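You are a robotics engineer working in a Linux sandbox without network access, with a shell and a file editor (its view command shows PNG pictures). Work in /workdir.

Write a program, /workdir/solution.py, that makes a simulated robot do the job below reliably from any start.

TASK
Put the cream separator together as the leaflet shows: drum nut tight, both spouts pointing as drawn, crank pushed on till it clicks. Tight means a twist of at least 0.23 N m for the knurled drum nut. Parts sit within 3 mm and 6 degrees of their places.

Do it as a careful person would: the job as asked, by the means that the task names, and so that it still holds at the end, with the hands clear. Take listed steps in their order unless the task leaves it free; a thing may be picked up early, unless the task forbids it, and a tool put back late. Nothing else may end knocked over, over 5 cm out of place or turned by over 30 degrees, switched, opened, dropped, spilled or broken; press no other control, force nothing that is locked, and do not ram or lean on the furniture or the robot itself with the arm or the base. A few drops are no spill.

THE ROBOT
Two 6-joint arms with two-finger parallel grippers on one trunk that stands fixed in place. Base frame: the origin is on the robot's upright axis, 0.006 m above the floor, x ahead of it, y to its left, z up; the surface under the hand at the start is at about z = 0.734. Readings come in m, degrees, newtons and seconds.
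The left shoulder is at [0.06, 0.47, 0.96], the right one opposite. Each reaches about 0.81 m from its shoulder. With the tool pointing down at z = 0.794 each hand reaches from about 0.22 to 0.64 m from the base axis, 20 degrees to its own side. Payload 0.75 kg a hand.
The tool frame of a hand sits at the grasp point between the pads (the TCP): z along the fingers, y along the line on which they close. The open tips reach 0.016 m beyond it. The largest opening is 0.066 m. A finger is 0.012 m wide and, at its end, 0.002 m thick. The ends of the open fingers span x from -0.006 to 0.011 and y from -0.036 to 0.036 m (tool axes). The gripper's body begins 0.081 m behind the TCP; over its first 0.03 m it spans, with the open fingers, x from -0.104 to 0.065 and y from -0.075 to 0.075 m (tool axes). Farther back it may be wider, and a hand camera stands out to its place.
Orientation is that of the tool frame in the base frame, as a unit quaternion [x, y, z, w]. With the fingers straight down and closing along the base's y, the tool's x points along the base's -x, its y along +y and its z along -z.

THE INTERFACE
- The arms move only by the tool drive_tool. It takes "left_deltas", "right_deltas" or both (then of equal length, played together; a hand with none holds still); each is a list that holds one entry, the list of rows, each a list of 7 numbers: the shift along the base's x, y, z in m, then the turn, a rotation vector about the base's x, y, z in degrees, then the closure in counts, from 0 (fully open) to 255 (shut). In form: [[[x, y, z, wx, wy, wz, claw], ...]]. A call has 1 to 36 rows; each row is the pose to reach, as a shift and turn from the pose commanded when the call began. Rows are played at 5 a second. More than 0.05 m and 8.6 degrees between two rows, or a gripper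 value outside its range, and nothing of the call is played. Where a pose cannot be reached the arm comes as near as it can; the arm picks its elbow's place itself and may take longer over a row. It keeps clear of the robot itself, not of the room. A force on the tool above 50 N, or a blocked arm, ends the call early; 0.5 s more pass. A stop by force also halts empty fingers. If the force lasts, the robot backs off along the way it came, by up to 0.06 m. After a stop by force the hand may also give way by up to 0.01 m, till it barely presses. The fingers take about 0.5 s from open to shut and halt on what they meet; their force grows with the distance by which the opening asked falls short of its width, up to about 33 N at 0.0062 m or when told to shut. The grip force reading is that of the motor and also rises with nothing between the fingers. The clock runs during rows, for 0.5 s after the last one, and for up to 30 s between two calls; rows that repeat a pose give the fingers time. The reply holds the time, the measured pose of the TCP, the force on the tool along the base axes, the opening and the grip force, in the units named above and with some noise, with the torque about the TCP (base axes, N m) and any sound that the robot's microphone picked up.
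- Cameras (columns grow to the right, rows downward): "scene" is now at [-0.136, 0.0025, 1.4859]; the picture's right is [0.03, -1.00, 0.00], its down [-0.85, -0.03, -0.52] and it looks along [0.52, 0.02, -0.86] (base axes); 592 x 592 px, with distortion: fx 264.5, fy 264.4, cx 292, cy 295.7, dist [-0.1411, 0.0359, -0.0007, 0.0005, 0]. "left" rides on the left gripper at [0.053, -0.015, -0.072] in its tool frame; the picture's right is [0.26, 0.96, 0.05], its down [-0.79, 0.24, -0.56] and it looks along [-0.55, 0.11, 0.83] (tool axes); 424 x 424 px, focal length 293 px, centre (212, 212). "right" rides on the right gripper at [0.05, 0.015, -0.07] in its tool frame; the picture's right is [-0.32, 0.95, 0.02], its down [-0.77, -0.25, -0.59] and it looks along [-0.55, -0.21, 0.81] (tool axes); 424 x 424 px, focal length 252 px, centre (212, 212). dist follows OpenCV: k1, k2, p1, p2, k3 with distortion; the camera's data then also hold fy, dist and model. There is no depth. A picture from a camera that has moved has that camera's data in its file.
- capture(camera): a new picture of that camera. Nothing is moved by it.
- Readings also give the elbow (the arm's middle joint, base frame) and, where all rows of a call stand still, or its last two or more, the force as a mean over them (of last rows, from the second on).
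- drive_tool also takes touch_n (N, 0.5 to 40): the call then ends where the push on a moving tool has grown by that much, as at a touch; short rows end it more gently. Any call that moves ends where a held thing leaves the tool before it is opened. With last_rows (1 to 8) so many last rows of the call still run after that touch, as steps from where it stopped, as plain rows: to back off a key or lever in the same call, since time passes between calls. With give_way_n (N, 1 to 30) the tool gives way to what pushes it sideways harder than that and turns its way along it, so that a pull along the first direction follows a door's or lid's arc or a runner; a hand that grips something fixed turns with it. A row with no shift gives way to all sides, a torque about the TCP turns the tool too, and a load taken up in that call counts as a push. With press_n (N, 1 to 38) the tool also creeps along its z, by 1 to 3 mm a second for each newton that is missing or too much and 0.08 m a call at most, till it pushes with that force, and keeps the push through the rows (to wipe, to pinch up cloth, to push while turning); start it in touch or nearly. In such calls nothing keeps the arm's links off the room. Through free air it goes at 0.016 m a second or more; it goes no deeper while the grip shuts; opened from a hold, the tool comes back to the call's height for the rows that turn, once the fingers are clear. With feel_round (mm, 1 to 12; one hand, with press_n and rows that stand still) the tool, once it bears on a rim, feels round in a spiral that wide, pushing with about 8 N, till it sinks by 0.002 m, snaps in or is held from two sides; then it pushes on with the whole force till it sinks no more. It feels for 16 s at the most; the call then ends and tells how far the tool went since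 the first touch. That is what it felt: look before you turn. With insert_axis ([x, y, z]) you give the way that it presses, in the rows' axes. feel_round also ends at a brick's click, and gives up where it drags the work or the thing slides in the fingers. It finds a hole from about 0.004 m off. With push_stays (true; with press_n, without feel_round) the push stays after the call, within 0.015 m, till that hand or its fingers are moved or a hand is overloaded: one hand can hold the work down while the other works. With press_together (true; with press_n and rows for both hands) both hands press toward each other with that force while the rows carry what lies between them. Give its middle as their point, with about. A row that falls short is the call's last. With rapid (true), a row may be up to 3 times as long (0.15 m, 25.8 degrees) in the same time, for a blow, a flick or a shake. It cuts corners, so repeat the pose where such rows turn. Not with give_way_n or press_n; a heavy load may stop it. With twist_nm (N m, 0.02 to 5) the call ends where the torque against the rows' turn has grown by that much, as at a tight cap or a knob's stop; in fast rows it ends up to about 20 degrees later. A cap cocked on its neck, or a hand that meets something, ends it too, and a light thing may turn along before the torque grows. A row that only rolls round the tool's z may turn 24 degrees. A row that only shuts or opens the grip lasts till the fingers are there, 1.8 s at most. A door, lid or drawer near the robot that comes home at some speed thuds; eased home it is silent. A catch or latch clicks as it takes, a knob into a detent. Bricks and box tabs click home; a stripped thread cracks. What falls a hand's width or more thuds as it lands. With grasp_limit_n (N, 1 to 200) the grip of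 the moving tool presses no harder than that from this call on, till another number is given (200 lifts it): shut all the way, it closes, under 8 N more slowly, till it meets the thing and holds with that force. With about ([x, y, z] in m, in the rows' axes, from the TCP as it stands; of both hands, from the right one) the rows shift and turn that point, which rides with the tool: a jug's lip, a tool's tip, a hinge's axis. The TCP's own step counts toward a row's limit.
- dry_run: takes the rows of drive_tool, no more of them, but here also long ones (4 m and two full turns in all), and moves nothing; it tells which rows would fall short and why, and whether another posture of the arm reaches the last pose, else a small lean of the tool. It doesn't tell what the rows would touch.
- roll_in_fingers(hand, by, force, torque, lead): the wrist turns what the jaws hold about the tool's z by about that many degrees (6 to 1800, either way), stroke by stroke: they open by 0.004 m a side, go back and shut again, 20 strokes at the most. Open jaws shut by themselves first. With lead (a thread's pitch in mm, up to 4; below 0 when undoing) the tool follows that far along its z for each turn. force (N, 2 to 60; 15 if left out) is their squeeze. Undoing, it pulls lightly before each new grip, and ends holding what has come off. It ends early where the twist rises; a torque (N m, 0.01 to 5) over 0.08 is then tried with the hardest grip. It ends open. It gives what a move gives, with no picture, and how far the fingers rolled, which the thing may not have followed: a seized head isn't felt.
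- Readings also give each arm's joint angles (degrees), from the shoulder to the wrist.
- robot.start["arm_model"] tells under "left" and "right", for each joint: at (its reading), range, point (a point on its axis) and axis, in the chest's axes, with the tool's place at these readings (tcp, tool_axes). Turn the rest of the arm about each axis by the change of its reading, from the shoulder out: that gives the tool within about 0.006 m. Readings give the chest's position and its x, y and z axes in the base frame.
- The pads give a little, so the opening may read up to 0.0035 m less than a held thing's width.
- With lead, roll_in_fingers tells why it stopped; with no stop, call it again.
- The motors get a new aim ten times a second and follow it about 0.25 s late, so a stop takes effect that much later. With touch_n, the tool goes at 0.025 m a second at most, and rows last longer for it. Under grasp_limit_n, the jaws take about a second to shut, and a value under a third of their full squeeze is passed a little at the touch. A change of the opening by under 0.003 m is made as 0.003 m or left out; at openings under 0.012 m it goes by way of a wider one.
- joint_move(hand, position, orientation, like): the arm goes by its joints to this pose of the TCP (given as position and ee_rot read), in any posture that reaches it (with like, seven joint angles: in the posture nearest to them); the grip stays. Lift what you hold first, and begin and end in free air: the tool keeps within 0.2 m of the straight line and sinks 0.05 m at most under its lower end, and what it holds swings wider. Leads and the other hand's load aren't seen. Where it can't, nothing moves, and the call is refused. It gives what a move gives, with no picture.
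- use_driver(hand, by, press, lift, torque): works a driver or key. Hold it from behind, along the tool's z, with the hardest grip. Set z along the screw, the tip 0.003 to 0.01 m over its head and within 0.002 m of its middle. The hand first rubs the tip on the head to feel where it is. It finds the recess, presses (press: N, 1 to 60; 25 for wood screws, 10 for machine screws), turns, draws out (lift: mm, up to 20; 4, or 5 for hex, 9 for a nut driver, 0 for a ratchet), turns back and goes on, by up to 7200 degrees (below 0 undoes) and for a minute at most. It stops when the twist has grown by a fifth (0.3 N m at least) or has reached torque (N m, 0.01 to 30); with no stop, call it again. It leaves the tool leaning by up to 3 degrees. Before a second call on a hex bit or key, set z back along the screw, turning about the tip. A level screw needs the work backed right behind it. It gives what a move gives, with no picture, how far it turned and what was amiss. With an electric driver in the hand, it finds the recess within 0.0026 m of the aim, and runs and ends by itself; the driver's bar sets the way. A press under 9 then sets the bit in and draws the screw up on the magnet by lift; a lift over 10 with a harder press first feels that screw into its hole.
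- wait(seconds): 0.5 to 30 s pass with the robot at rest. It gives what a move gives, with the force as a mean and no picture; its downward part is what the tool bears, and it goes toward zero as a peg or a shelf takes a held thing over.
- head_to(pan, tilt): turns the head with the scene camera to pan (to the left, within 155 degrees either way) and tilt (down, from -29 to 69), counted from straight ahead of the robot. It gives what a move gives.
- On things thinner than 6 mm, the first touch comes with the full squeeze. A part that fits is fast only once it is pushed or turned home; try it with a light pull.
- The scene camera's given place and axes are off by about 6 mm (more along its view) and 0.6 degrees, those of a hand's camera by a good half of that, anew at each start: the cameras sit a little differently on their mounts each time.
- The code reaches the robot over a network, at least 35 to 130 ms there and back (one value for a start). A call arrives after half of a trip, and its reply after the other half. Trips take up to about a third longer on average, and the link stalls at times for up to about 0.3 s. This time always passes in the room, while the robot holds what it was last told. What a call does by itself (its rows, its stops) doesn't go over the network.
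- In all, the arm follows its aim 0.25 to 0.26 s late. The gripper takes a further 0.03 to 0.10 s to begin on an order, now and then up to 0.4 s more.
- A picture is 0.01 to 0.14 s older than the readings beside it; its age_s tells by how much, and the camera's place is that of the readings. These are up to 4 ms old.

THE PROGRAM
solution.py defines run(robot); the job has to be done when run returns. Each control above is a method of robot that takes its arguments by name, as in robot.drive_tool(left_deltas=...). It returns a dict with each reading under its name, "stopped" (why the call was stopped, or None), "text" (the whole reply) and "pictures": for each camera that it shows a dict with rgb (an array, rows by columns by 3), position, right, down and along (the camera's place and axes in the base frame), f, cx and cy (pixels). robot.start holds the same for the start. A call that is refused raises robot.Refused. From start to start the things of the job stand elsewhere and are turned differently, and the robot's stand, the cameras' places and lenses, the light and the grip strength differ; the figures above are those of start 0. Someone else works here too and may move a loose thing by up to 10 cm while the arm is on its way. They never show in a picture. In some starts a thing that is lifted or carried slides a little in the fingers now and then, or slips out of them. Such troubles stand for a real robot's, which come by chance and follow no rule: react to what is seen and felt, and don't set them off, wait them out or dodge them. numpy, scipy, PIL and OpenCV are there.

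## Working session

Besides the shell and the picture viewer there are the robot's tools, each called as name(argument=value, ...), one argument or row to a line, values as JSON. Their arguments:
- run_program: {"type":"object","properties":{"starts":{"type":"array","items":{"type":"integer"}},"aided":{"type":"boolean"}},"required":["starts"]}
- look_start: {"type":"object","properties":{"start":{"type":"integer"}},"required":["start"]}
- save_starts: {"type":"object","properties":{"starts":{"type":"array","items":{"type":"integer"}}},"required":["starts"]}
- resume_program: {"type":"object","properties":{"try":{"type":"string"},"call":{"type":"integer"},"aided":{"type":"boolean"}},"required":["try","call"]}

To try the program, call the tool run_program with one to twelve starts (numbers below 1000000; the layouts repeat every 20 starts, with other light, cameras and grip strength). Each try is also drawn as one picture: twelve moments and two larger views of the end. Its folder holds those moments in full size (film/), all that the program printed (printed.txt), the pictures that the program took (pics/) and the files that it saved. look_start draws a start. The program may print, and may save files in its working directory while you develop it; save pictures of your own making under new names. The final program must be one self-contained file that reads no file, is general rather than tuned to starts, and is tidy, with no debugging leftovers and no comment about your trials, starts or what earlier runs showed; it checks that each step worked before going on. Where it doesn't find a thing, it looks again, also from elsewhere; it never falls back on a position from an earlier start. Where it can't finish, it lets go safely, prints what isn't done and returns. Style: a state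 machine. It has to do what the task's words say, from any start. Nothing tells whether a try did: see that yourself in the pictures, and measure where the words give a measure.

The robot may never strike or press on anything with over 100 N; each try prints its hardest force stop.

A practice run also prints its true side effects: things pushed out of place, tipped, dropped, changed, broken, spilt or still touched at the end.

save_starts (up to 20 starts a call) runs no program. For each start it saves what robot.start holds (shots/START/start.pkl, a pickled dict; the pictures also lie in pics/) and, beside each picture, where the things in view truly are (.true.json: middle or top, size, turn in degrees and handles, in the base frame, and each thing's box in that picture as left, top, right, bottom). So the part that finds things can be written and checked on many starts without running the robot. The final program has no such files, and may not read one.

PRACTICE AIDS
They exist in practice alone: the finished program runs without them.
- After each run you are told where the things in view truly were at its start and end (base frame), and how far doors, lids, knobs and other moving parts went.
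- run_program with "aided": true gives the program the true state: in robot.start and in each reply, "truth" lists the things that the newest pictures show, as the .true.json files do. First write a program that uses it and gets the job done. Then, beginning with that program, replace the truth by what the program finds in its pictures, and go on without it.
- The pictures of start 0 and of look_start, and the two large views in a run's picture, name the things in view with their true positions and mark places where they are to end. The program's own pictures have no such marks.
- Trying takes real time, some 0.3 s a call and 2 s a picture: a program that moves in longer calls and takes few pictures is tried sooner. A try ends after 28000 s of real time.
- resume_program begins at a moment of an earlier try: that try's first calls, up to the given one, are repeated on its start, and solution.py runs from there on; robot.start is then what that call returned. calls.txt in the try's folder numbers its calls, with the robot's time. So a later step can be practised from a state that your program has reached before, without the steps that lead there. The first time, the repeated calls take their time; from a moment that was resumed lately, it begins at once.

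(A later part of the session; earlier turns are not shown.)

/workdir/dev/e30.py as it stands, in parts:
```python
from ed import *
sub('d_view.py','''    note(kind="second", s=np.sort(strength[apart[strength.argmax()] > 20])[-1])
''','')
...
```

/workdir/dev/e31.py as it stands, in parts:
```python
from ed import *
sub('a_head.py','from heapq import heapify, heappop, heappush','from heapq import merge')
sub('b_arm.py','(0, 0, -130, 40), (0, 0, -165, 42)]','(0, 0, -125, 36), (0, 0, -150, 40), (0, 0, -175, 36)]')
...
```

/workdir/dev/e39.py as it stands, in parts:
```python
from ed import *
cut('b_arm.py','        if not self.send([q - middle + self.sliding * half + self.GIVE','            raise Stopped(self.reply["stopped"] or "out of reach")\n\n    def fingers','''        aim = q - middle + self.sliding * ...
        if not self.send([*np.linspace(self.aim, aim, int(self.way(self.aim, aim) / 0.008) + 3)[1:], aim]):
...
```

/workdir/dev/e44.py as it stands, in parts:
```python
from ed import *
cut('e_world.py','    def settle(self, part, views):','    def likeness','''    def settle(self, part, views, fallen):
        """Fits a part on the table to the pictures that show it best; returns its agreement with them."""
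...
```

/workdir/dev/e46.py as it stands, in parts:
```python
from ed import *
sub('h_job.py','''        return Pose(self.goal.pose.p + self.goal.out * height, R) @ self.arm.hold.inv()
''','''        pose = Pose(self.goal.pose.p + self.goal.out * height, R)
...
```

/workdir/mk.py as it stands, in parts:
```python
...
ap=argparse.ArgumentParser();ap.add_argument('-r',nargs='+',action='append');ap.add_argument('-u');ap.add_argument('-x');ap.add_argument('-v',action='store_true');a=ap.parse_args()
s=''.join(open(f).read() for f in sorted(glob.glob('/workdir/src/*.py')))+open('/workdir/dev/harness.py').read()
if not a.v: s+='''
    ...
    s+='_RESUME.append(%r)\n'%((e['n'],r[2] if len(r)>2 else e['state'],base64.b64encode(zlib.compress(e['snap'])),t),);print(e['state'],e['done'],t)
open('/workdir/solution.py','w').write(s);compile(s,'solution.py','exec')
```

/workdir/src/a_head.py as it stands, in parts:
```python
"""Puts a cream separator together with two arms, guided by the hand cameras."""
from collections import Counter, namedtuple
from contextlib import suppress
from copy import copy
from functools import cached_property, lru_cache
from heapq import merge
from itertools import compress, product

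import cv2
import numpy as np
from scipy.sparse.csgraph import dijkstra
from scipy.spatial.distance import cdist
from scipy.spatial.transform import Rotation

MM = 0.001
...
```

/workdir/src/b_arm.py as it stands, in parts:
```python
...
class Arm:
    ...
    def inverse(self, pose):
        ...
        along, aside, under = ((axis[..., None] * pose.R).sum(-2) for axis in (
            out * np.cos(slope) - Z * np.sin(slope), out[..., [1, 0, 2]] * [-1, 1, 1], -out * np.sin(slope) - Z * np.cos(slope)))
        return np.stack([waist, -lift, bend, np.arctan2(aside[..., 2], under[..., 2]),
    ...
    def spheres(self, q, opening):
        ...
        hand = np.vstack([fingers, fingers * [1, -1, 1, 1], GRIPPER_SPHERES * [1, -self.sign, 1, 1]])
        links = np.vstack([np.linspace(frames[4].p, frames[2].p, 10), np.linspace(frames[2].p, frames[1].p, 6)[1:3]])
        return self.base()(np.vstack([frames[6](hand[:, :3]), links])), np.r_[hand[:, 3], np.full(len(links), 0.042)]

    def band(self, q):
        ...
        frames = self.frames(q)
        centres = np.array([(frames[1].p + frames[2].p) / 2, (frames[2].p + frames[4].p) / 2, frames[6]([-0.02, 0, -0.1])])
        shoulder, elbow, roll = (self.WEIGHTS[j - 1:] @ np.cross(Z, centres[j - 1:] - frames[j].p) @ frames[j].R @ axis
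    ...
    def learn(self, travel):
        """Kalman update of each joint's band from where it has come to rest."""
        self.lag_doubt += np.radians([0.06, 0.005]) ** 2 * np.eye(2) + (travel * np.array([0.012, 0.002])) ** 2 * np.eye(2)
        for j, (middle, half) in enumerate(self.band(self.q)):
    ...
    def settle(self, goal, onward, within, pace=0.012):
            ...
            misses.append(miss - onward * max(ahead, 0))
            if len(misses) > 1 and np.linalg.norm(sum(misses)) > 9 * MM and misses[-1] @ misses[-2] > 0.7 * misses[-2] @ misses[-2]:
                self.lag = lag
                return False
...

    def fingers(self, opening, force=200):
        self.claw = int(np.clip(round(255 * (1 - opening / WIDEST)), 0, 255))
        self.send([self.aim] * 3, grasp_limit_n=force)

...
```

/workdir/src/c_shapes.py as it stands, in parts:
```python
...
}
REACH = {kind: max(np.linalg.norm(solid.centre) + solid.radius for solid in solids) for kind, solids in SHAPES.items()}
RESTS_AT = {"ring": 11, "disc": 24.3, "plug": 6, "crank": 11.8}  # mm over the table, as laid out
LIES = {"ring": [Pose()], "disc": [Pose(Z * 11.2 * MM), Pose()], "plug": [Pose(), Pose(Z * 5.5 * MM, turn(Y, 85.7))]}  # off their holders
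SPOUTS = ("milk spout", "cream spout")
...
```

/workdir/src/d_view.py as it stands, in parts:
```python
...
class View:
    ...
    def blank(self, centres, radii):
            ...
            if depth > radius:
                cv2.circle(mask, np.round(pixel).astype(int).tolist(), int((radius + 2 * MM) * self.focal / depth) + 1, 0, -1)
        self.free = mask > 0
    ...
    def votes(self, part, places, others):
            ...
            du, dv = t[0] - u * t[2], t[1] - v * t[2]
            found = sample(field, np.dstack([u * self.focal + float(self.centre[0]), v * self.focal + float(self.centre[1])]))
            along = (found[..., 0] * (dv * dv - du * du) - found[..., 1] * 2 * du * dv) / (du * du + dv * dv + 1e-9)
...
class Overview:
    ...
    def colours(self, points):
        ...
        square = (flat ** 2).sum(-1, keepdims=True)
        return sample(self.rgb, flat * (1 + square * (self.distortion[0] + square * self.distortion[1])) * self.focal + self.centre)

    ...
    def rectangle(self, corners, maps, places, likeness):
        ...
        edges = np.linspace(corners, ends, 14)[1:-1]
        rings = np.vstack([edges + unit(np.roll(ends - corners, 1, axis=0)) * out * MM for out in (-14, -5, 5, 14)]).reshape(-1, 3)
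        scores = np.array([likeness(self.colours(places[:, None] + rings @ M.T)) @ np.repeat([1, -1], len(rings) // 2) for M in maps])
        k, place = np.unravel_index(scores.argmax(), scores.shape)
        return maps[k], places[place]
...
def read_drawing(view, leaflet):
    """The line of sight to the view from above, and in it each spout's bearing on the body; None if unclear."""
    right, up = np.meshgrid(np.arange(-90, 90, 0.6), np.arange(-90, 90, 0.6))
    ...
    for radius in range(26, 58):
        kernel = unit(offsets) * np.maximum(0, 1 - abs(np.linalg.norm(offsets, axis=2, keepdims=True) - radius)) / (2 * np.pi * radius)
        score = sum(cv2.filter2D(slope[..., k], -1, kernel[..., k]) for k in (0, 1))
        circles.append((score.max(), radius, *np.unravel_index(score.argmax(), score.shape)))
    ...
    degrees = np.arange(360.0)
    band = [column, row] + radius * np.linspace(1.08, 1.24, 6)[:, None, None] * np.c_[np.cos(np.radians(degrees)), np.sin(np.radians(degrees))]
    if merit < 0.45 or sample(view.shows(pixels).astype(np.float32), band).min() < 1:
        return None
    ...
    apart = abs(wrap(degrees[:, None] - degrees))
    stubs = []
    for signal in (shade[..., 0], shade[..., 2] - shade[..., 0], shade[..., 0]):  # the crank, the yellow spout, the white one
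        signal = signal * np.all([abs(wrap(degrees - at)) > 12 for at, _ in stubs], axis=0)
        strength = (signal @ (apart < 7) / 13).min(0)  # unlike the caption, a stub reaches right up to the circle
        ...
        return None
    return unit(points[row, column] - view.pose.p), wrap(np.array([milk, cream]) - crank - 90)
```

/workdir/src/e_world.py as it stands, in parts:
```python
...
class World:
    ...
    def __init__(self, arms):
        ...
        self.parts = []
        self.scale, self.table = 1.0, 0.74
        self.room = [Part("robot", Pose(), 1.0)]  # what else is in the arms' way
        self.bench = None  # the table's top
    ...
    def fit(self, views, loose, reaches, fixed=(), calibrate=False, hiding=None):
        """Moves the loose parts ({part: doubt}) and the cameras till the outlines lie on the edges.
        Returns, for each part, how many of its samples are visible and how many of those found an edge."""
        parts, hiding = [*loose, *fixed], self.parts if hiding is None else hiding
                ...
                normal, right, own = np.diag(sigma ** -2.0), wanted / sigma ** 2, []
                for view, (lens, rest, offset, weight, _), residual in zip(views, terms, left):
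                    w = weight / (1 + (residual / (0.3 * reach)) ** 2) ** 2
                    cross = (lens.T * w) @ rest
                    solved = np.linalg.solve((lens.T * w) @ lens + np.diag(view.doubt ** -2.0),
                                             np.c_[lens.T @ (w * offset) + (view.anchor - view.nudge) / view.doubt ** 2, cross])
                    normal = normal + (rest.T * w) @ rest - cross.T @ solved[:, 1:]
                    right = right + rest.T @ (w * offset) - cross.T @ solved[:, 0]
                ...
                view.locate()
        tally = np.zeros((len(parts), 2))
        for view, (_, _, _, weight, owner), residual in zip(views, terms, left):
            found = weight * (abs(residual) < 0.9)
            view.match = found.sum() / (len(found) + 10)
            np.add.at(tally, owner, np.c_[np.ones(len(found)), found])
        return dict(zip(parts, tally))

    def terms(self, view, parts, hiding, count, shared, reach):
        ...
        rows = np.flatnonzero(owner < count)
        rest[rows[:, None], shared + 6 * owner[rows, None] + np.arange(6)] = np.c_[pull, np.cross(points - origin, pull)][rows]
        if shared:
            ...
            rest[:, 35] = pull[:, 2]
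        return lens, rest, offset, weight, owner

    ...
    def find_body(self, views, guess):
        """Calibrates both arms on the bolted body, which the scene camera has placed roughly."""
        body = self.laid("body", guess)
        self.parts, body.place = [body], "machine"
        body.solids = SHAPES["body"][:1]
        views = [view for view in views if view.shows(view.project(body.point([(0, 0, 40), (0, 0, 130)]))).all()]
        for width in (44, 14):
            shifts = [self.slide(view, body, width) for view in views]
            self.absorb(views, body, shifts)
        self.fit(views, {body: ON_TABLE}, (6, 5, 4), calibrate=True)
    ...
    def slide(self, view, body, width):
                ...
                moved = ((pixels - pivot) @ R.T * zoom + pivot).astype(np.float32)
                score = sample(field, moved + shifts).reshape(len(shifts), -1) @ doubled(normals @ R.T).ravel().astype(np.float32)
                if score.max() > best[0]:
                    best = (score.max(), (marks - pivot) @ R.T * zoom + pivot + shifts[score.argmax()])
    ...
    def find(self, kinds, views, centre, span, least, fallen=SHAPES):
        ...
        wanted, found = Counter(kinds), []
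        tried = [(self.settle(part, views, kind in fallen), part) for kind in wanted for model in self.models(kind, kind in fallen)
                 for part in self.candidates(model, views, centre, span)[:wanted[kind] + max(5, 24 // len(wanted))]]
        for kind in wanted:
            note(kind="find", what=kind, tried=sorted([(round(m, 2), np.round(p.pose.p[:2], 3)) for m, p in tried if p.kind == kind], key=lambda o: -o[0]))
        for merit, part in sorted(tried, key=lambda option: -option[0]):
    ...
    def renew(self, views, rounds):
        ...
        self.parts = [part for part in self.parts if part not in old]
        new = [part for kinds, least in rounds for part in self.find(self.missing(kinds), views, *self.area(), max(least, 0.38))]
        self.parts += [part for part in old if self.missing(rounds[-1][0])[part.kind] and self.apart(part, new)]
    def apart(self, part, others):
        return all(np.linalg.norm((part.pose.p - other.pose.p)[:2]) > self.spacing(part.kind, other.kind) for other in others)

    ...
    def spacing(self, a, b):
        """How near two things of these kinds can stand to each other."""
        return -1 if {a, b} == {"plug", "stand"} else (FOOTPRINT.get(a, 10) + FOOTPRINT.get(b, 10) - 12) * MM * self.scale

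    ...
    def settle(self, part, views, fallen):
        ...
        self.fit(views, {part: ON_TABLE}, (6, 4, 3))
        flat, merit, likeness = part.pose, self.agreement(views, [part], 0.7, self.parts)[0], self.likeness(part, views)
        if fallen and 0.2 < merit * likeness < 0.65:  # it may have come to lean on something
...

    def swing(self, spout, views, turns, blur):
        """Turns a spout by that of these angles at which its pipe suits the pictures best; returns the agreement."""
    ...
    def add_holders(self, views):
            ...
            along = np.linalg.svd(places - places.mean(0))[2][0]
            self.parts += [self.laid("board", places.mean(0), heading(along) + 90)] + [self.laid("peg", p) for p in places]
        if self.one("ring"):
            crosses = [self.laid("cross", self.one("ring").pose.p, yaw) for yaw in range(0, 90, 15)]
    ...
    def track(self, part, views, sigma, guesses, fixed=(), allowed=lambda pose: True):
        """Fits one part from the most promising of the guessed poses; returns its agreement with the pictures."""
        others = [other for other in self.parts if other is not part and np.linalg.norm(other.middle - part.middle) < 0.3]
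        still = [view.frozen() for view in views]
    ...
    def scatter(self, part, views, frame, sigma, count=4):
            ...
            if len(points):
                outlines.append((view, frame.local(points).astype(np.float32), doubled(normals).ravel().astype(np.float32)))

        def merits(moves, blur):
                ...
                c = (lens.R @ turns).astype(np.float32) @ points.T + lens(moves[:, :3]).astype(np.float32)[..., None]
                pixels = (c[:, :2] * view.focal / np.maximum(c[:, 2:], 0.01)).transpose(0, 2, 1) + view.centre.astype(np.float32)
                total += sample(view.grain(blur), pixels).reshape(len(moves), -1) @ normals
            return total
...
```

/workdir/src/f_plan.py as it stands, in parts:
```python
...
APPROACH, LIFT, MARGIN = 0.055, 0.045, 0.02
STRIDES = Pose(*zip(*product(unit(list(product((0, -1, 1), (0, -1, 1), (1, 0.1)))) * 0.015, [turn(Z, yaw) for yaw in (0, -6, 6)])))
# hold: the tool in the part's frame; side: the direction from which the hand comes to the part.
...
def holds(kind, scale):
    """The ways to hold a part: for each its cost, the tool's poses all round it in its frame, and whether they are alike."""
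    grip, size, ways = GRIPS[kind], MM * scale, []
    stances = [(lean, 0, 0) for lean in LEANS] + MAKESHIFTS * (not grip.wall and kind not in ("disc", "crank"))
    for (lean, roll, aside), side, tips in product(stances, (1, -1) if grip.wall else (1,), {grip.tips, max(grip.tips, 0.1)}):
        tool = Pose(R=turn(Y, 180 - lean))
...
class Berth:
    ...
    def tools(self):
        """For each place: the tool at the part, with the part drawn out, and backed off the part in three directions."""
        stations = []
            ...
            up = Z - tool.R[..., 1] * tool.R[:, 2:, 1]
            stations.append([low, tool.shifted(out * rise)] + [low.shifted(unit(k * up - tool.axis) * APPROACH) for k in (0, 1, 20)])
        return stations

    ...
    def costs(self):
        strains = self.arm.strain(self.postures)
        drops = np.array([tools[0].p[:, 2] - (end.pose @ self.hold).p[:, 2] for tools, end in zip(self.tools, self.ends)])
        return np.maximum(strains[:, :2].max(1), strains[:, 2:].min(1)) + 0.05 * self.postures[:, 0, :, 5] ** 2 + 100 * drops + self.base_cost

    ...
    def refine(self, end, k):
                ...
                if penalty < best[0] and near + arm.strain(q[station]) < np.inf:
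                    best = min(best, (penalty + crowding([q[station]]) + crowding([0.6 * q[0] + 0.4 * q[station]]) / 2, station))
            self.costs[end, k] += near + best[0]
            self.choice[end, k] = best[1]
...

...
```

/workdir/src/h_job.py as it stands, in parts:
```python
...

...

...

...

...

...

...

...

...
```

```bash
cd /workdir && cat dev/ed.py && cat > dev/e47.py <<'E'
from ed import *
# unused results
sub('e_world.py','''till the outlines lie on the edges.
        Returns, for each part, how many of its samples are visible and how many of those found an edge."""''','''till the outlines lie on the edges."""''')
sub('e_world.py','''        tally = np.zeros((len(parts), 2))
        for view, (_, _, _, weight, owner), residual in zip(views, terms, left):
            found = weight * (abs(residual) < 0.9)
            view.match = found.sum() / (len(found) + 10)
            np.add.at(tally, owner, np.c_[np.ones(len(found)), found])
        return dict(zip(parts, tally))
''','')
sub('e_world.py','(lens, rest, offset, weight, _), residual','(lens, rest, offset, weight), residual')
sub('e_world.py','return lens, rest, offset, weight, owner','return lens, rest, offset, weight')
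sub('e_world.py','self.scale, self.table = 1.0, 0.74\n','self.scale, self.table = 1.0, 0.74  # nominal, till they are measured\n')
sub('e_world.py','''which the scene camera has placed roughly."""
        body =''','''which the scene camera has placed roughly.
        Returns its agreement with the pictures."""
        body =''')
sub('e_world.py','''(0, 0, 130)]))).all()]
        for width''','''(0, 0, 130)]))).all()]
        if not views:
            return 0.0
        for width''')
sub('e_world.py','''calibrate=True)
        return views
''','''calibrate=True)
        return self.agreement(views, [body], 0.7)[0]
''')
sub('b_arm.py','''    def fingers(self, opening, force=200):''','''    def fingers(self, opening):''')
sub('b_arm.py','grasp_limit_n=force)','grasp_limit_n=200)')
sub('d_view.py','''"""The line of sight to the view from above, and in it each spout's bearing on the body; None if unclear."""''','''"""Each spout's bearing on the body in the leaflet's view from above; None if that is unclear."""''')
sub('d_view.py','return unit(points[row, column] - view.pose.p), wrap(','return wrap(')
sub('h_job.py','''abs(wrap(reading[1] - other[1])).max() < 4:
                        self.bearings = dict(zip(SPOUTS, other[1] + wrap(reading[1] - other[1]) / 2))
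                        note(kind="bearings", a=reading[1], b=other[1])''','''abs(wrap(reading - other)).max() < 4:
                        self.bearings = dict(zip(SPOUTS, other + wrap(reading - other) / 2))
                        note(kind="bearings", a=reading, b=other)''')
sub('h_job.py','''        world = self.world
        for arm in self.arms:
            arm.reset(arm.rest())
        self.robot.head_to(pan=0, tilt=48)
''','''        """Finds the machine, calibrates the arms on it, and then finds the table, the leaflet and the parts."""
        pan, tilt = ((0, 48), (-10, 54), (10, 42))[self.count("find the machine", 3) - 1]
        world = self.world = self.planner.world = World(self.arms)
        for arm in self.arms:
            arm.errors = np.zeros_like(arm.errors)
            arm.reset(arm.rest())
        self.robot.head_to(pan=pan, tilt=tilt)
''')
sub('h_job.py','''        world.find_body(views, centre)
''','''        if world.find_body(views, centre) < SURE:
            return self.survey
''')
sub('h_job.py','''            except Unfinished as reason:
''','''            except Exception as reason:  # whatever ends the job, the hands are first made safe
''')
E
cd dev && python e47.py && cd .. && grep -n "" src/*.py | awk -F: '{l=$0; sub(/^[^:]*:[^:]*:/,"",l); if (length(l)>120 && l !~ /note\(/) print $1":"$2": "length(l)}' | tr '\n' ' ' | sed 's/src\///g'; grep -h "bearings" runs/037*/out.txt | cut -c1-100; cat dev/t21.py
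```

```text
def sub(f,a,b):
    f='/workdir/src/'+f if '/' not in f else f
    s=open(f).read();assert s.count(a)==1,(f,a,s.count(a));open(f,'w').write(s.replace(a,b))
def cut(f,a,b,new):
    f='/workdir/src/'+f if '/' not in f else f
    s=open(f).read();assert s.count(a)==1,(f,a,s.count(a));i=s.index(a);j=s.index(b,i+1) if b else len(s);open(f,'w').write(s[:i]+new+s[j:])
b_arm.py:87: 129 b_arm.py:150: 123 b_arm.py:158: 123 b_arm.py:171: 129 b_arm.py:267: 132 c_shapes.py:153: 121 c_shapes.py:167: 138 d_view.py:37: 126 d_view.py:128: 126 d_view.py:162: 132 d_view.py:176: 131 d_view.py:177: 134 d_view.py:187: 137 d_view.py:220: 135 d_view.py:225: 143 d_view.py:232: 126 e_world.py:53: 128 e_world.py:78: 127 e_world.py:127: 130 e_world.py:170: 131 e_world.py:185: 129 e_world.py:189: 126 e_world.py:219: 122 e_world.py:259: 138 e_world.py:260: 127 e_world.py:294: 123 e_world.py:307: 122 e_world.py:328: 124 e_world.py:335: 129 f_plan.py:32: 131 f_plan.py:42: 125 f_plan.py:45: 126 f_plan.py:109: 121 f_plan.py:116: 133 f_plan.py:126: 122 f_plan.py:127: 142 f_plan.py:145: 129 f_plan.py:159: 128 f_plan.py:228: 123 f_plan.py:254: 135 f_plan.py:260: 123 f_plan.py:270: 131 f_plan.py:327: 128 f_plan.py:328: 133 f_plan.py:362: 126 h_job.py:5: 124 h_job.py:7: 123 h_job.py:17: 125 h_job.py:39: 122 h_job.py:98: 128 h_job.py:111: 126 h_job.py:115: 128 h_job.py:122: 123 h_job.py:124: 128 h_job.py:146: 141 h_job.py:165: 131 h_job.py:183: 136 h_job.py:273: 126 h_job.py:284: 126 h_job.py:295: 140 h_job.py:325: 134 h_job.py:353: 130 h_job.py:408: 131 h_job.py:412: 127 h_job.py:461: 123 h_job.py:467: 122 h_job.py:543: 135 h_job.py:561: 127 h_job.py:570: 133    [62] bearings {'a': array([  90.1, -180. ]), 'b': array([ 89.6, 179. ])}
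   [62] bearings {'a': array([ 89.5, 179.7]), 'b': array([ 89.7, 179.5])}
   [62] bearings {'a': array([ 89.6, 179.6]), 'b': array([ 88.8, 179.2])}
   [62] bearings {'a': array([ 89.8, 180. ]), 'b': array([ 89.2, 178.7])}
   [62] bearings {'a': array([ 90.2, 179.4]), 'b': array([ 89.8, 179.4])}
   [62] bearings {'a': array([ 88.6, 179. ]), 'b': array([  89.9, -179.6])}
   [62] bearings {'a': array([ 89.6, 179.1]), 'b': array([ 88.9, 179.4])}
   [64] bearings {'a': array([  89.8, -179.8]), 'b': array([ 88.9, 178.6])}
   [62] bearings {'a': array([ 90.3, 179.5]), 'b': array([ 89.9, 179.4])}
   [62] bearings {'a': array([ 90.4, 179.9]), 'b': array([ 88.2, 179.8])}
"""offline survey on recorded runs: t21.py RUN:START ..."""
from rp import *
class Fake:
    Refused=KeyError
    def __init__(s,R):
        s.R=R;s.start=R.of('start')[0]['r'];s.caps=sorted(R.files);s.last=s.start
    def capture(s,camera):
        n=s.caps.pop(0);r=s.R.reply(n);assert camera in r['pictures'];return r
    def __getattr__(s,name):
        def f(**k): return s.R.reply(s.caps[0]-1)
        return f
def survey(name):
    R=Run(name);j=Job(Fake(R));globals()['_JOB']=j;j.survey();return R,j
if __name__=='__main__':
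  ims=[]
  for name in sys.argv[1:]:
    import io,contextlib;f=io.StringIO();t0=time.process_time()
    with contextlib.redirect_stdout(f): R,j=survey(name)
    print(name,'%.0fs'%(time.process_time()-t0),re.sub(r'\[.*?\]|   find |\n','',f.getvalue().replace('\n','|')))
    w=j.world;b=w.one('body');print('   table',b.pose.local(w.bench.pose.p)*1e3,'%.1f'%heading(b.pose.R.T@w.bench.pose.R[:,0]),'leaflet',w.bench.pose.local(j.leaflet.pose.p)*1e3,'%.2f %.2f'%(j.leaflet.scale,w.scale))
    T={(t['name'],round(t['centre'][0],2),round(t['centre'][1],2)):t for n in sorted(R.files)[:27] for t in R.truth(n)}
    print('   off',[(p.kind,round(d*1e3)) for p in w.parts if p.kind in STEPS and p.kind not in UNROUND for d in [min([np.linalg.norm(t['centre'][:2]-p.pose.p[:2]) for t in T.values() if {'disc':'cone','float':'red fl','tank':'tank','ring':'sealing'}.get(p.kind,p.kind) in t['name']],default=9.999)] if d>.003],Counter(STEPS)-Counter(p.kind for p in w.parts))
    o=Overview(R.reply(min(R.files))['pictures']['scene']);x,y=np.mgrid[.6:-.4:-0.005,.9:-.9:-0.005];b=w.bench
    im=o.colours(b.pose(np.dstack([x,y,0*x]))).astype(np.uint8)[...,::-1].copy()
    for v in (.65,-.65): im[::6,int((.9-v)/.005)]=(0,0,255)
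    for v in (.455,-.275): im[int((.6-v)/.005),::6]=(0,0,255)
    for p in b.pose.local(j.leaflet.outline(o.pose.p,.02)[0]):
        e=b.pose.local(o.pose.p);q=e+(p-e)*e[2]/(e[2]-p[2]);cv2.circle(im,(int((.9-q[1])/.005),int((.6-q[0])/.005)),1,(0,255,0))
    cv2.imwrite('/workdir/tmp/ov_%s.png'%name.split(':')[1],im)

import resource;print('rss',resource.getrusage(0).ru_maxrss//1000)
```

```bash
cd /workdir && cat src/*.py > tmp/before.py && cat > dev/e48.py <<'E'
from ed import *
import io,tokenize
def brk(f,before,after,indent=None):
    """break the line between these two texts; aligned with the innermost open bracket"""
    p='/workdir/src/'+f;s=open(p).read();k=before+' '+after;assert s.count(k)==1,(f,k,s.count(k))
    i=s.index(k)+len(before);stack=[]
    try:
        for t in tokenize.generate_tokens(io.StringIO(s[:i]).readline):
            if t.type==tokenize.OP and t.string in '([{': stack.append(t.start[1])
            elif t.type==tokenize.OP and t.string in ')]}': stack.pop()
    except tokenize.TokenError: pass
    assert stack,(f,k)
    open(p,'w').write(s[:i]+'\n'+' '*(stack[-1]+1 if indent is None else indent)+s[i+1:])
A,C,D,E,F,H='b_arm.py','c_shapes.py','d_view.py','e_world.py','f_plan.py','h_job.py'
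brk(A,'out[..., [1, 0, 2]] * [-1, 1, 1],','-out',12)
sub(A,'''        return self.base()(np.vstack([frames[6](hand[:, :3]), links])), np.r_[hand[:, 3], np.full(len(links), 0.042)]''' ,'''        return self.base()(np.vstack([frames[6](hand[:, :3]), links])), np.r_[hand[:, 3], np.full(len(links), 0.042)]''')
brk(A,'frames[2].p, 10),','np.linspace')
brk(A,'(frames[2].p + frames[4].p) / 2,','frames[6]')
sub(A,'np.radians([0.06, 0.005]) ** 2 * np.eye(2) + (travel * np.array([0.012, 0.002])) ** 2 * np.eye(2)','np.diag(np.radians([0.06, 0.005]) ** 2 + (travel * np.array([0.012, 0.002])) ** 2)')
sub(A,'''            if len(misses) > 1 and np.linalg.norm(sum(misses)) > 9 * MM and misses[-1] @ misses[-2] > 0.7 * misses[-2] @ misses[-2]:
''','''            lasting = len(misses) > 1 and misses[-1] @ misses[-2] > 0.7 * misses[-2] @ misses[-2]
            if lasting and np.linalg.norm(sum(misses)) > 9 * MM:
''')
brk(C,'for solid in solids)','for kind, solids in SHAPES.items()}\nRESTS')
sub(C,'''LIES = {"ring": [Pose()], "disc": [Pose(Z * 11.2 * MM), Pose()], "plug": [Pose(), Pose(Z * 5.5 * MM, turn(Y, 85.7))]}  # off their holders''',
'''# How the parts may lie when they are off their holders.
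LIES = {"ring": [Pose()], "disc": [Pose(Z * 11.2 * MM), Pose()], "plug": [Pose(), Pose(Z * 5.5 * MM, turn(Y, 85.7))]}''')
sub(D,'''                cv2.circle(mask, np.round(pixel).astype(int).tolist(), int((radius + 2 * MM) * self.focal / depth) + 1, 0, -1)''',
'''                size = int((radius + 2 * MM) * self.focal / depth) + 1
                cv2.circle(mask, np.round(pixel).astype(int).tolist(), size, 0, -1)''')
brk(D,'float(self.centre[0]),','v * self')
sub(D,'''        return sample(self.rgb, flat * (1 + square * (self.distortion[0] + square * self.distortion[1])) * self.focal + self.centre)''',
'''        stretch = 1 + square * (self.distortion[0] + square * self.distortion[1])
        return sample(self.rgb, flat * stretch * self.focal + self.centre)''')
sub(D,'''        rings = np.vstack([edges + unit(np.roll(ends - corners, 1, axis=0)) * out * MM for out in (-14, -5, 5, 14)]).reshape(-1, 3)
        scores = np.array([likeness(self.colours(places[:, None] + rings @ M.T)) @ np.repeat([1, -1], len(rings) // 2) for M in maps])
''','''        outward = unit(np.roll(ends - corners, 1, axis=0))
        rings = np.vstack([edges + outward * out * MM for out in (-14, -5, 5, 14)]).reshape(-1, 3)
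        signs = np.repeat([1, -1], len(rings) // 2)
        scores = np.array([likeness(self.colours(places[:, None] + rings @ M.T)) @ signs for M in maps])
''')
sub(D,'''        kernel = unit(offsets) * np.maximum(0, 1 - abs(np.linalg.norm(offsets, axis=2, keepdims=True) - radius)) / (2 * np.pi * radius)
''','''        rim = np.maximum(0, 1 - abs(np.linalg.norm(offsets, axis=2, keepdims=True) - radius))
        kernel = unit(offsets) * rim / (2 * np.pi * radius)
''')
sub(D,'''    band = [column, row] + radius * np.linspace(1.08, 1.24, 6)[:, None, None] * np.c_[np.cos(np.radians(degrees)), np.sin(np.radians(degrees))]
''','''    spokes = np.c_[np.cos(np.radians(degrees)), np.sin(np.radians(degrees))]
    band = [column, row] + radius * np.linspace(1.08, 1.24, 6)[:, None, None] * spokes
''')
sub(D,'''    stubs = []
    for signal in (shade[..., 0], shade[..., 2] - shade[..., 0], shade[..., 0]):  # the crank, the yellow spout, the white one
''','''    stubs = []  # of the crank, the yellow spout and the white one
    for signal in (shade[..., 0], shade[..., 2] - shade[..., 0], shade[..., 0]):
''')
sub(E,'''                    solved = np.linalg.solve((lens.T * w) @ lens + np.diag(view.doubt ** -2.0),
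                                             np.c_[lens.T @ (w * offset) + (view.anchor - view.nudge) / view.doubt ** 2, cross])
''','''                    pull = lens.T @ (w * offset) + (view.anchor - view.nudge) / view.doubt ** 2
                    solved = np.linalg.solve((lens.T * w) @ lens + np.diag(view.doubt ** -2.0), np.c_[pull, cross])
''')
sub(E,'''        rest[rows[:, None], shared + 6 * owner[rows, None] + np.arange(6)] = np.c_''','''        columns = shared + 6 * owner[rows, None] + np.arange(6)
        rest[rows[:, None], columns] = np.c_''')
sub(E,'''                score = sample(field, moved + shifts).reshape(len(shifts), -1) @ doubled(normals @ R.T).ravel().astype(np.float32)
''','''                wanted = doubled(normals @ R.T).ravel().astype(np.float32)
                score = sample(field, moved + shifts).reshape(len(shifts), -1) @ wanted
''')
brk(E,'kind in fallen), part)','for kind in wanted')
brk(E,'new = [part for kinds, least in rounds','for part in')
brk(E,'self.spacing(part.kind, other.kind)','for other in others)')
sub(E,'''        return -1 if {a, b} == {"plug", "stand"} else (FOOT''','''        if {a, b} == {"plug", "stand"}:
            return -1
        return (FOOT''')
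cut(E,'''        flat, merit, likeness = part.pose''','''    def swing''','''        flat, merit = part.pose, self.agreement(views, [part], 0.7, self.parts)[0]
        likeness = self.likeness(part, views)

        def leans(pose):
            lowest = part.at(pose).surface()[:, 2].min() - self.table
            return abs(lowest - 5 * MM) < 10 * MM and angle(pose.axis, flat.axis) > 3

        if fallen and 0.2 < merit * likeness < 0.65:
            guesses = self.scatter(part, views, flat, doubt(5, (9, 9, 4)))
            leaning = self.track(part, views, doubt(5, 8), guesses, allowed=leans) - 0.1
            merit, part.pose = max((merit, flat), (leaning, part.pose), key=lambda option: option[0])
        return merit * likeness

''')
sub(E,'''            self.parts += [self.laid("board", places.mean(0), heading(along) + 90)] + [self.laid("peg", p) for p in places]
''','''            self.parts.append(self.laid("board", places.mean(0), heading(along) + 90))
            self.parts += [self.laid("peg", place) for place in places]
''')
brk(E,'others = [other for other in self.parts','if other is not')
sub(E,'''                outlines.append((view, frame.local(points).astype(np.float32), doubled(normals).ravel().astype(np.float32)))''','''                outlines.append((view, np.float32(frame.local(points)), np.float32(doubled(normals).ravel())))''')
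sub(E,'''.transpose(0, 2, 1) + view.centre.astype(np.float32)
                total += sample(view.grain(blur), pixels)''','''.transpose(0, 2, 1)
                total += sample(view.grain(blur), pixels + np.float32(view.centre))''')
brk(F,'(1, 0.1)))) * 0.015,','[turn')
sub(F,'''"""The ways to hold a part: for each its cost, the tool's poses all round it in its frame, and whether they are alike."""''','''"""The ways to hold a part: for each its cost, the tool's poses all round the part, and whether they are alike."""''')
sub(F,'''    for (lean, roll, aside), side, tips in product(stances, (1, -1) if grip.wall else (1,), {grip''','''    sides = (1, -1) if grip.wall else (1,)
    for (lean, roll, aside), side, tips in product(stances, sides, {grip''')
sub(F,'the tool at the part, with the part drawn out, and backed off the part in three directions.','the tool at the part, with the part drawn out, and backed off it in three directions.')
sub(F,'''            stations.append([low, tool.shifted(out * rise)] + [low.shifted(unit(k * up - tool.axis) * APPROACH) for k in (0, 1, 20)])
''','''            backed_off = [low.shifted(unit(k * up - tool.axis) * APPROACH) for k in (0, 1, 20)]
            stations.append([low, tool.shifted(out * rise), *backed_off])
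''')
brk(F,'(end.pose @ self.hold).p[:, 2]','for tools, end')
sub(F,'''        return np.maximum(strains[:, :2].max(1), strains[:, 2:].min(1)) + 0.05''','''        strain = np.maximum(strains[:, :2].max(1), strains[:, 2:].min(1))
        return strain + 0.05''')
sub(F,'''                    best = min(best, (penalty + crowding([q[station]]) + crowding([0.6 * q[0] + 0.4 * q[station]]) / 2, station))
''','''                    midway = 0.6 * q[0] + 0.4 * q[station]
                    best = min(best, (penalty + crowding([q[station]]) + crowding([midway]) / 2, station))
''')
sub(F,'''            start, j = np.unravel_index(self.costs.argmin(), self.costs.shape) if self.alike else (self.costs[:, k].argmin(), k)
''','''            start, j = self.costs[:, k].argmin(), k
            if self.alike:
                start, j = np.unravel_index(self.costs.argmin(), self.costs.shape)
''')
sub(F,'''            easy[easy] = [self.crowding(arm, [posture], gape(nut, hold[0]), self.standing(nut)) < 2 for posture in q[easy]]''','''            easy[easy] = [self.crowding(arm, [p], gape(nut, hold[0]), self.standing(nut)) < 2 for p in q[easy]]''')
brk(F,'world.bench.pose([*xy, 0])[:2]','for xy in product')
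brk(F,'0.03).min() > 0.018','for up in')
sub(F,'''                first = transfer(sources, self.berths(part, [resting(spot, self.world.table + 0.2 * MM)]), best.cost - second.cost)
''','''                parked = self.berths(part, [resting(spot, self.world.table + 0.2 * MM)])
                first = transfer(sources, parked, best.cost - second.cost)
''')
sub(F,'''            shifts = [Z * up + inward * back for up, back in product((0.04, 0.12, 0.22, 0.32, 0), (0, 0.05, 0.2)) if up or back]
            shifts += [Z * up + np.cross(Z, inward) * aside for up, aside in product((0.02, 0.25), (-0.1, 0.1))] + [-0.1 * tool.axis]
            moved = [arm.joints(tool.shifted(shift)) for shift in shifts]
''','''            shifts = [Z * up + inward * back
                      for up, back in product((0.04, 0.12, 0.22, 0.32, 0), (0, 0.05, 0.2)) if up or back]
            shifts += [Z * up + np.cross(Z, inward) * aside for up, aside in product((0.02, 0.25), (-0.1, 0.1))]
            moved = [arm.joints(tool.shifted(shift)) for shift in (*shifts, -0.1 * tool.axis)]
''')
sub(F,'''            options.append((arm.strain(q) + (swing / 120) ** 2 + (steeper / 40) ** 2 + 2 * (farther - 1) + 2 * stale, q, eye))
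''','''            cost = arm.strain(q) + (swing / 120) ** 2 + (steeper / 40) ** 2 + 2 * (farther - 1) + 2 * stale
            options.append((cost, q, eye))
''')
brk(H,'"cover", "nut",','*SPOUTS, "chamber", "float", "tank", "plug", "crank"]')
brk(H,'"float"], 0.5),','*(([*STEPS') if 0 else None
sub(H,'''ROUNDS = (["tank", *SPOUTS, "chamber", "ring", "float"], 0.5), *(([*STEPS, "stand"], least) for least in (0.55, 0.4, SURE))''',
'''ROUNDS = [(["tank", *SPOUTS, "chamber", "ring", "float"], 0.5),
          *(([*STEPS, "stand"], least) for least in (0.55, 0.4, SURE))]''')
sub(H,'''TIGHT, TWIST = 0.23, 0.3  # N m: what counts as tight, and with a margin, which is given up only if the fingers keep slipping''',
'''TIGHT = 0.23  # N m
TWIST = 0.3  # the same with a margin, which is given up only if the fingers keep slipping''')
sub(H,'''        self.unchecked, self.astray = [], set()  # spouts that may have been turned, and those that could not be set right''',
'''        self.unchecked = []  # spouts that may have been turned
        self.astray = set()  # spouts that could not be set right''')
brk(H,'turn(Y, by)), world.scale)','for by in range')
sub(H,'''        return [Goal(pose, Z, top + 0.024 - pose.p[2], (entry - height) * size, world.table + floor * size) for floor in floors]''','''        return [Goal(pose, Z, top + 0.024 - pose.p[2], (entry - height) * size, world.table + floor * size)
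                for floor in floors]''')
sub(H,'''        top = world.table + entry * size if kind == "plug" else max(part.surface()[:, 2].max() for part in world.machine())
''','''        highest = max(part.surface()[:, 2].max() for part in world.machine())
        top = world.table + entry * size if kind == "plug" else highest
''')
sub(H,'''        q = self.planner.viewpoint(arm, part.surface(part.solids[0].radius / 2), distance, dip, [view.pose.p for view in avoid])
''','''        points = part.surface(part.solids[0].radius / 2)
        q = self.planner.viewpoint(arm, points, distance, dip, [view.pose.p for view in avoid])
''')
sub(H,'''"""The goals for this step's part: the crank fits its round shaft at any turn, the float may be let go a bit early."""''','''"""The goals for this step's part: the crank fits its shaft at any turn, the float may be let go a bit early."""''')
brk(H,'for step in range(self.done, own)','if late > 4')
sub(H,'''        R = self.goal.pose.R if self.part.kind in UNROUND else between(self.part.pose.axis, self.goal.pose.axis) @ self.part.pose.R
        pose = Pose(self.goal.pose.p + self.goal.out * height, R)
''','''        held, seat = self.part.pose, self.goal.pose
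        R = seat.R if self.part.kind in UNROUND else between(held.axis, seat.axis) @ held.R
        pose = Pose(seat.p + self.goal.out * height, R)
''')
sub(H,'''        return max(0.8 * MM, girth(self.part, self.plan.hold) - 4.5 * MM) < self.arm.opening < girth(self.part, self.plan.hold) + 3 * MM
''','''        width = girth(self.part, self.plan.hold)
        return max(0.8 * MM, width - 4.5 * MM) < self.arm.opening < width + 3 * MM
''')
sub(H,'''            if part.place == "table" and part.kind != kind and part.kind in STEPS[self.done:] and self.due(part) <= self.done:
''','''            for_later = part.place == "table" and part.kind != kind and part.kind in STEPS[self.done:]
            if for_later and self.due(part) <= self.done:
''')
sub(H,'''        detour = planner.relay(self.part, sources, planner, goals, self.plan.cost - 2) if self.plan.cost > 5 else Plan(np.inf)
        self.parking, self.plan = bool(detour.arm), detour if detour.arm else self.plan
''','''        self.parking = False
        if self.plan.cost > 5:
            detour = planner.relay(self.part, sources, planner, goals, self.plan.cost - 2)
            if detour.arm:
                self.plan, self.parking = detour, True
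''')
sub(H,'''        plan = self.planner.relay(part, self.planner.berths(part, [resting(part.pose)]), later, later.berths(part, self.seats(step, later)))
''','''        sources, goals = self.planner.berths(part, [resting(part.pose)]), later.berths(part, self.seats(step, later))
        plan = self.planner.relay(part, sources, later, goals)
''')
sub(H,'''        self.source = resting(part.pose) if part.place == "table" else self.seats(self.done, self.planner)[0]._replace(pose=part.pose)
''','''        self.source = resting(part.pose)
        if part.place == "askew":
            self.source = self.seats(self.done, self.planner)[0]._replace(pose=part.pose)
''')
sub(H,'''        drop = max(0.5 * MM, PUSH_FITS.get(part.kind, 0) * MM * (not self.parking), goal.floor - self.upright(0)(PAD)[:, 2].min())
''','''        to_push = 0 if self.parking else PUSH_FITS.get(part.kind, 0) * MM
        drop = max(0.5 * MM, to_push, goal.floor - self.upright(0)(PAD)[:, 2].min())
''')
brk(H,'guesses, world.machine(),','lambda pose')
sub(H,'''            if merit > SURE and np.linalg.norm(part.middle - part.at(seat).middle) < 2.2 * MM and turned < 3.5 and not perched:
''','''            away = np.linalg.norm(part.middle - part.at(seat).middle)
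            if merit > SURE and away < 2.2 * MM and turned < 3.5 and not perched:
                print(f"The {part.kind} is in place, within {away / MM:.1f} mm and {turned:.1f} degrees.")
''')
sub(H,'''"""Presses the nut lightly on the spindle while turning it, and feels by a pull whether it has taken the thread."""''','''"""Presses the nut lightly on the spindle while turning it, and feels by a pull whether the thread has taken."""''')
sub(H,'''        easy = [all(arm.strain(arm.joints(pose.turned(turn(Z, -by), goal.pose.p))) < 2.2 for pose in (tool, backed(tool)))
                for by in range(10, 70, 10)]''','''        easy = [all(arm.strain(arm.joints(pose.turned(turn(Z, -by), goal.pose.p))) < 2.2
                    for pose in (tool, backed(tool))) for by in range(10, 70, 10)]''')
sub(H,'''        with suppress(Stopped, self.robot.Refused):
            self.arm.line(self.arm.tool().shifted(Z * (self.world.table - self.part.surface()[:, 2].min())), 0.004, touch_n=10)''','''        above = self.part.surface()[:, 2].min() - self.world.table
        with suppress(Stopped, self.robot.Refused):
            self.arm.line(self.arm.tool().shifted(-Z * above), 0.004, touch_n=10)''')
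sub(H,'''            arm.fingers(0)
            if self.plugged():''','''            arm.fingers(0)
            arrived = not self.parking and np.linalg.norm(part.pose.p - self.goal.pose.p) < self.goal.entry + 3 * MM
            if self.plugged():''')
sub(H,'''part.kind == "nut" and np.linalg.norm(part.pose.p - self.goal.pose.p) < self.goal.entry + 3 * MM and not self.parking:''','''part.kind == "nut" and arrived:''')
sub(H,'''Counter(STEPS[self.done:]).items()] + [f"pointing the {kind}" for kind in self.astray]
''','''Counter(STEPS[self.done:]).items()]
        left += [f"pointing the {kind}" for kind in self.astray]
''')
E
cd dev && python e48.py && cd .. && grep -n "" src/*.py | awk -F: '{l=$0; sub(/^[^:]*:[^:]*:/,"",l); if (length(l)>120 && l !~ /note\(/) print $1":"$2": "l}'
```

```text
src/b_arm.py:174:         self.q = self.inverse(Pose(reply[self.side + "_position"], Rotation.from_quat(reply[self.side + "_ee_rot"]).as_matrix()))
src/c_shapes.py:153:               Lathe([(0, 22), (8.8, 22), (11.8, 30.4), (11.8, 75.1), (7.9, 82.1), (0, 82.1)], (2, 3), (78.5, 0, 0), -Y)],
src/d_view.py:192:         usual = np.median(hue(self.colours(body(np.moveaxis(np.mgrid[near:far:30j, right:left:30j, 0:1], 0, -1)[:, :, 0]))), axis=(0, 1))
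```

```bash
cd /workdir && cat > dev/e49.py <<'E'
from ed import *
A,C,D,E,F,H='b_arm.py','c_shapes.py','d_view.py','e_world.py','f_plan.py','h_job.py'
sub(A,'''        self.q = self.inverse(Pose(reply[self.side + "_position"], Rotation.from_quat(reply[self.side + "_ee_rot"]).as_matrix()))
''','''        R = Rotation.from_quat(reply[self.side + "_ee_rot"]).as_matrix()
        self.q = self.inverse(Pose(reply[self.side + "_position"], R))
''')
sub(C,'(0, 82.1)], (2, 3), (78.5','(0, 82.1)], (2, 3),\n                    (78.5')
sub(D,'''        usual = np.median(hue(self.colours(body(np.moveaxis(np.mgrid[near:far:30j, right:left:30j, 0:1], 0, -1)[:, :, 0]))), axis=(0, 1))
''','''        grid = np.moveaxis(np.mgrid[near:far:30j, right:left:30j, 0:1], 0, -1)[:, :, 0]
        usual = np.median(hue(self.colours(body(grid))), axis=(0, 1))
''')
sub('a_head.py','''"""Puts a cream separator together with two arms, guided by the hand cameras."""
''','''"""Puts a cream separator together with two arms, guided by the hand cameras.

Outline models of the parts are fitted to the pictures. That gives the parts' places, their size and the table's
height, and calibrates the arms. The work is a state machine, the class Job at the end of this file:

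    at first        survey > read_leaflet > choose
    each part       choose > approach > grasp > lift > carry > align > lower > release > verify > choose
    the nut         lower > engage > tighten > verify
    plug and crank  lower > press > release
    where needed    choose > set_aside, search, or check_spout > turn_spout
    on trouble      recover, and after too many tries give_up
    at last         finish > report
"""
''')
def doc(name,text): sub(H,'    def %s:\n'%name,'    def %s:\n        """%s"""\n'%(name,text))
doc('grasp(self)','Takes hold of the part; the opening of the fingers tells whether they have it.')
doc('lift(self)','Draws the part straight out of where it is.')
doc('carry(self)','Brings the part before its goal.')
doc('align(self)','Measures with both cameras how the part lies in the fingers now.')
doc('lower(self)','Moves the part in, in short corrected steps; where it catches, it is lifted and aligned anew.')
doc('release(self)','Opens the fingers and gets the hand clear.')
doc('finish(self)','Takes both hands away from the work.')
doc('report(self)','Tells what is not done, and ends the run.')
doc('travel(self, arm, goal)','Moves an arm to a posture by a free way, after the other arm has made room if need be.')
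doc('let_go(self, place, pose)','Opens the fingers, notes where the part now is, and draws the hand back.')
E
cd dev && python e49.py && cd .. && cat > fin.py <<'E'
#!/usr/bin/env python
"""builds the final solution.py"""
import glob,re,sys,ast
s=''.join(open(f).read() for f in sorted(glob.glob('/workdir/src/*.py')))
s=s.replace('        for kind in wanted:\n            note(kind="find"','            note(kind="find"')
s=re.sub(r'(?m)^ *note\(kind=.*\n','',s)
assert 'note(' not in s
t=ast.parse(s)
# names that are defined or stored but never read
reads={n.id for n in ast.walk(t) if isinstance(n,ast.Name) and isinstance(n.ctx,ast.Load)}|{n.attr for n in ast.walk(t) if isinstance(n,ast.Attribute) and isinstance(n.ctx,ast.Load)}
for n in ast.walk(t):
    if isinstance(n,(ast.FunctionDef,ast.ClassDef)) and n.name not in reads and not n.name.startswith('__') and n.name!='run': print('unused def',n.name)
    if isinstance(n,ast.Attribute) and isinstance(n.ctx,ast.Store) and n.attr not in reads: print('unused attr',n.attr)
    if isinstance(n,ast.alias) and (n.asname or n.name) not in reads: print('unused import',n.name)
    if isinstance(n,(ast.FunctionDef,ast.Module)):
        r={m.id for m in ast.walk(n) if isinstance(m,ast.Name) and isinstance(m.ctx,ast.Load)}
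        w={m.id for m in ast.walk(n) if isinstance(m,ast.Name) and isinstance(m.ctx,ast.Store)}|({a.arg for a in n.args.args} if hasattr(n,'args') else set())
        if w-r-{'_','self'}: print('unused in',getattr(n,'name','module'),w-r-{'_','self'})
open(sys.argv[1] if len(sys.argv)>1 else '/workdir/solution.py','w').write(s);print(s.count('\n'),'lines, longest',max(map(len,s.split('\n'))))
E
chmod +x fin.py && ./fin.py tmp/final.py && cd dev && python t21.py 037:203 2>&1 | cut -c1-700
```

```text
unused in module {'AXES', 'SPARE', 'LIMITS', 'GIVE', 'WEIGHTS', 'DOUBT'}
2275 lines, longest 120
Traceback (most recent call last):
  File "/workdir/dev/t21.py", line 18, in <module>
    with contextlib.redirect_stdout(f): R,j=survey(name)
                                            ~~~~~~^^^^^^
  File "/workdir/dev/t21.py", line 13, in survey
    R=Run(name);j=Job(Fake(R));globals()['_JOB']=j;j.survey();return R,j
                                                   ~~~~~~~~^^
  File "/workdir/src/h_job.py", line 246, in survey
    world.find(world.missing(kinds), views, *world.area(), least, ["plug"] * (least < 0.5))
    ~~~~~~~~~~^^^^^^^^^^^^^^^^^^^^^^^^^^^^^^^^^^^^^^^^^^^^^^^^^^^^^^^^^^^^^^^^^^^^^^^^^^^^^
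  File "/workdir/src/e_world.py", line 172, in find
    tried = [(self.settle(part, views, kind in fallen), part)
              ~~~~~~~~~~~^^^^^^^^^^^^^^^^^^^^^^^^^^^^^
  File "/workdir/src/e_world.py", line 273, in settle
    leaning = self.track(part, views, doubt(5, 8), guesses, allowed=leans) - 0.1
              ~~~~~~~~~~^^^^^^^^^^^^^^^^^^^^^^^^^^^^^^^^^^^^^^^^^^^^^^^^^^
  File "/workdir/src/e_world.py", line 334, in track
    note(kind="track", part=part, views=views, merits=[merit] + [result[0] for result in results[1:]], guess=guesses[0])
    ~~~~^^^^^^^^^^^^^^^^^^^^^^^^^^^^^^^^^^^^^^^^^^^^^^^^^^^^^^^^^^^^^^^^^^^^^^^^^^^^^^^^^^^^^^^^^^^^^^^^^^^^^^^^^^^^^^^^
  File "/workdir/dev/harness.py", line 30, in note
    p = k.pop('part'); g = k.pop('guess'); w = _JOB.world
                                               ^^^^
NameError: name '_JOB' is not defined
```

```bash
cd /workdir/dev && sed -i "s/globals()\['_JOB'\]=j;j.survey()/sys.modules['rp']._JOB=j;print(j.survey().__name__)/" t21.py && cat >> t21.py <<'E'
E
python - <<'E'
import subprocess
print(subprocess.run('''python -c "
import rp
fb=rp.World.find_body
def f(s,*a):
    r=fb(s,*a);print('body',r);return r
rp.World.find_body=f
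import runpy,sys
sys.argv=['t21.py','037:203','037:201']
runpy.run_path('t21.py',run_name='__main__')
" 2>&1 | grep -v '   off' | cut -c1-700''',shell=True,capture_output=True,text=True).stdout)
E
```

```text
037:203 44s body 0.7747894638236706|tank 76 22 |milk spout 83 34 0 |cream spout 83 1 1 |chamber 70 39 0 |ring 56 35 33 |float 68 22 14 |carrier 76 6 4 |disc 76 73 64 63 61 59 56 56 28 13 |top disc 89 42 36 |cover 67 13 10 |nut 82 49 26 |plug 45 12 11 |crank 73 21 15 |stand 68 45 34 |plug 56 40 37 |read_leaflet|
   table [-19.6  20.9  -2.6] -0.4 leaflet [242. 412.   0.] 1.00 1.01
037:201 44s body 0.7916303887927588|tank 72 22 14 |milk spout 79 36 28 |cream spout 86 8 2 |chamber 69 43 31 |ring 73 32 27 |float 73 28 25 |carrier 81 3 1 |disc 75 67 65 54 52 49 48 44 38 26 |top disc 50 32 28 |cover 71 20 12 |nut 63 26 24 |plug 50 21 19 |crank 72 18 14 |stand 80 49 45 |disc 54 52 50 48 44 25 6 |top disc 50 33 31 |plug 55 45 21 |read_leaflet|
   table [-7.1 -8.2 -5.9] -0.3 leaflet [250. 396.   0.] 1.12 1.02
rss 442
```

```bash
cd /workdir && ./mk.py && echo ok
```

```text
ok
```

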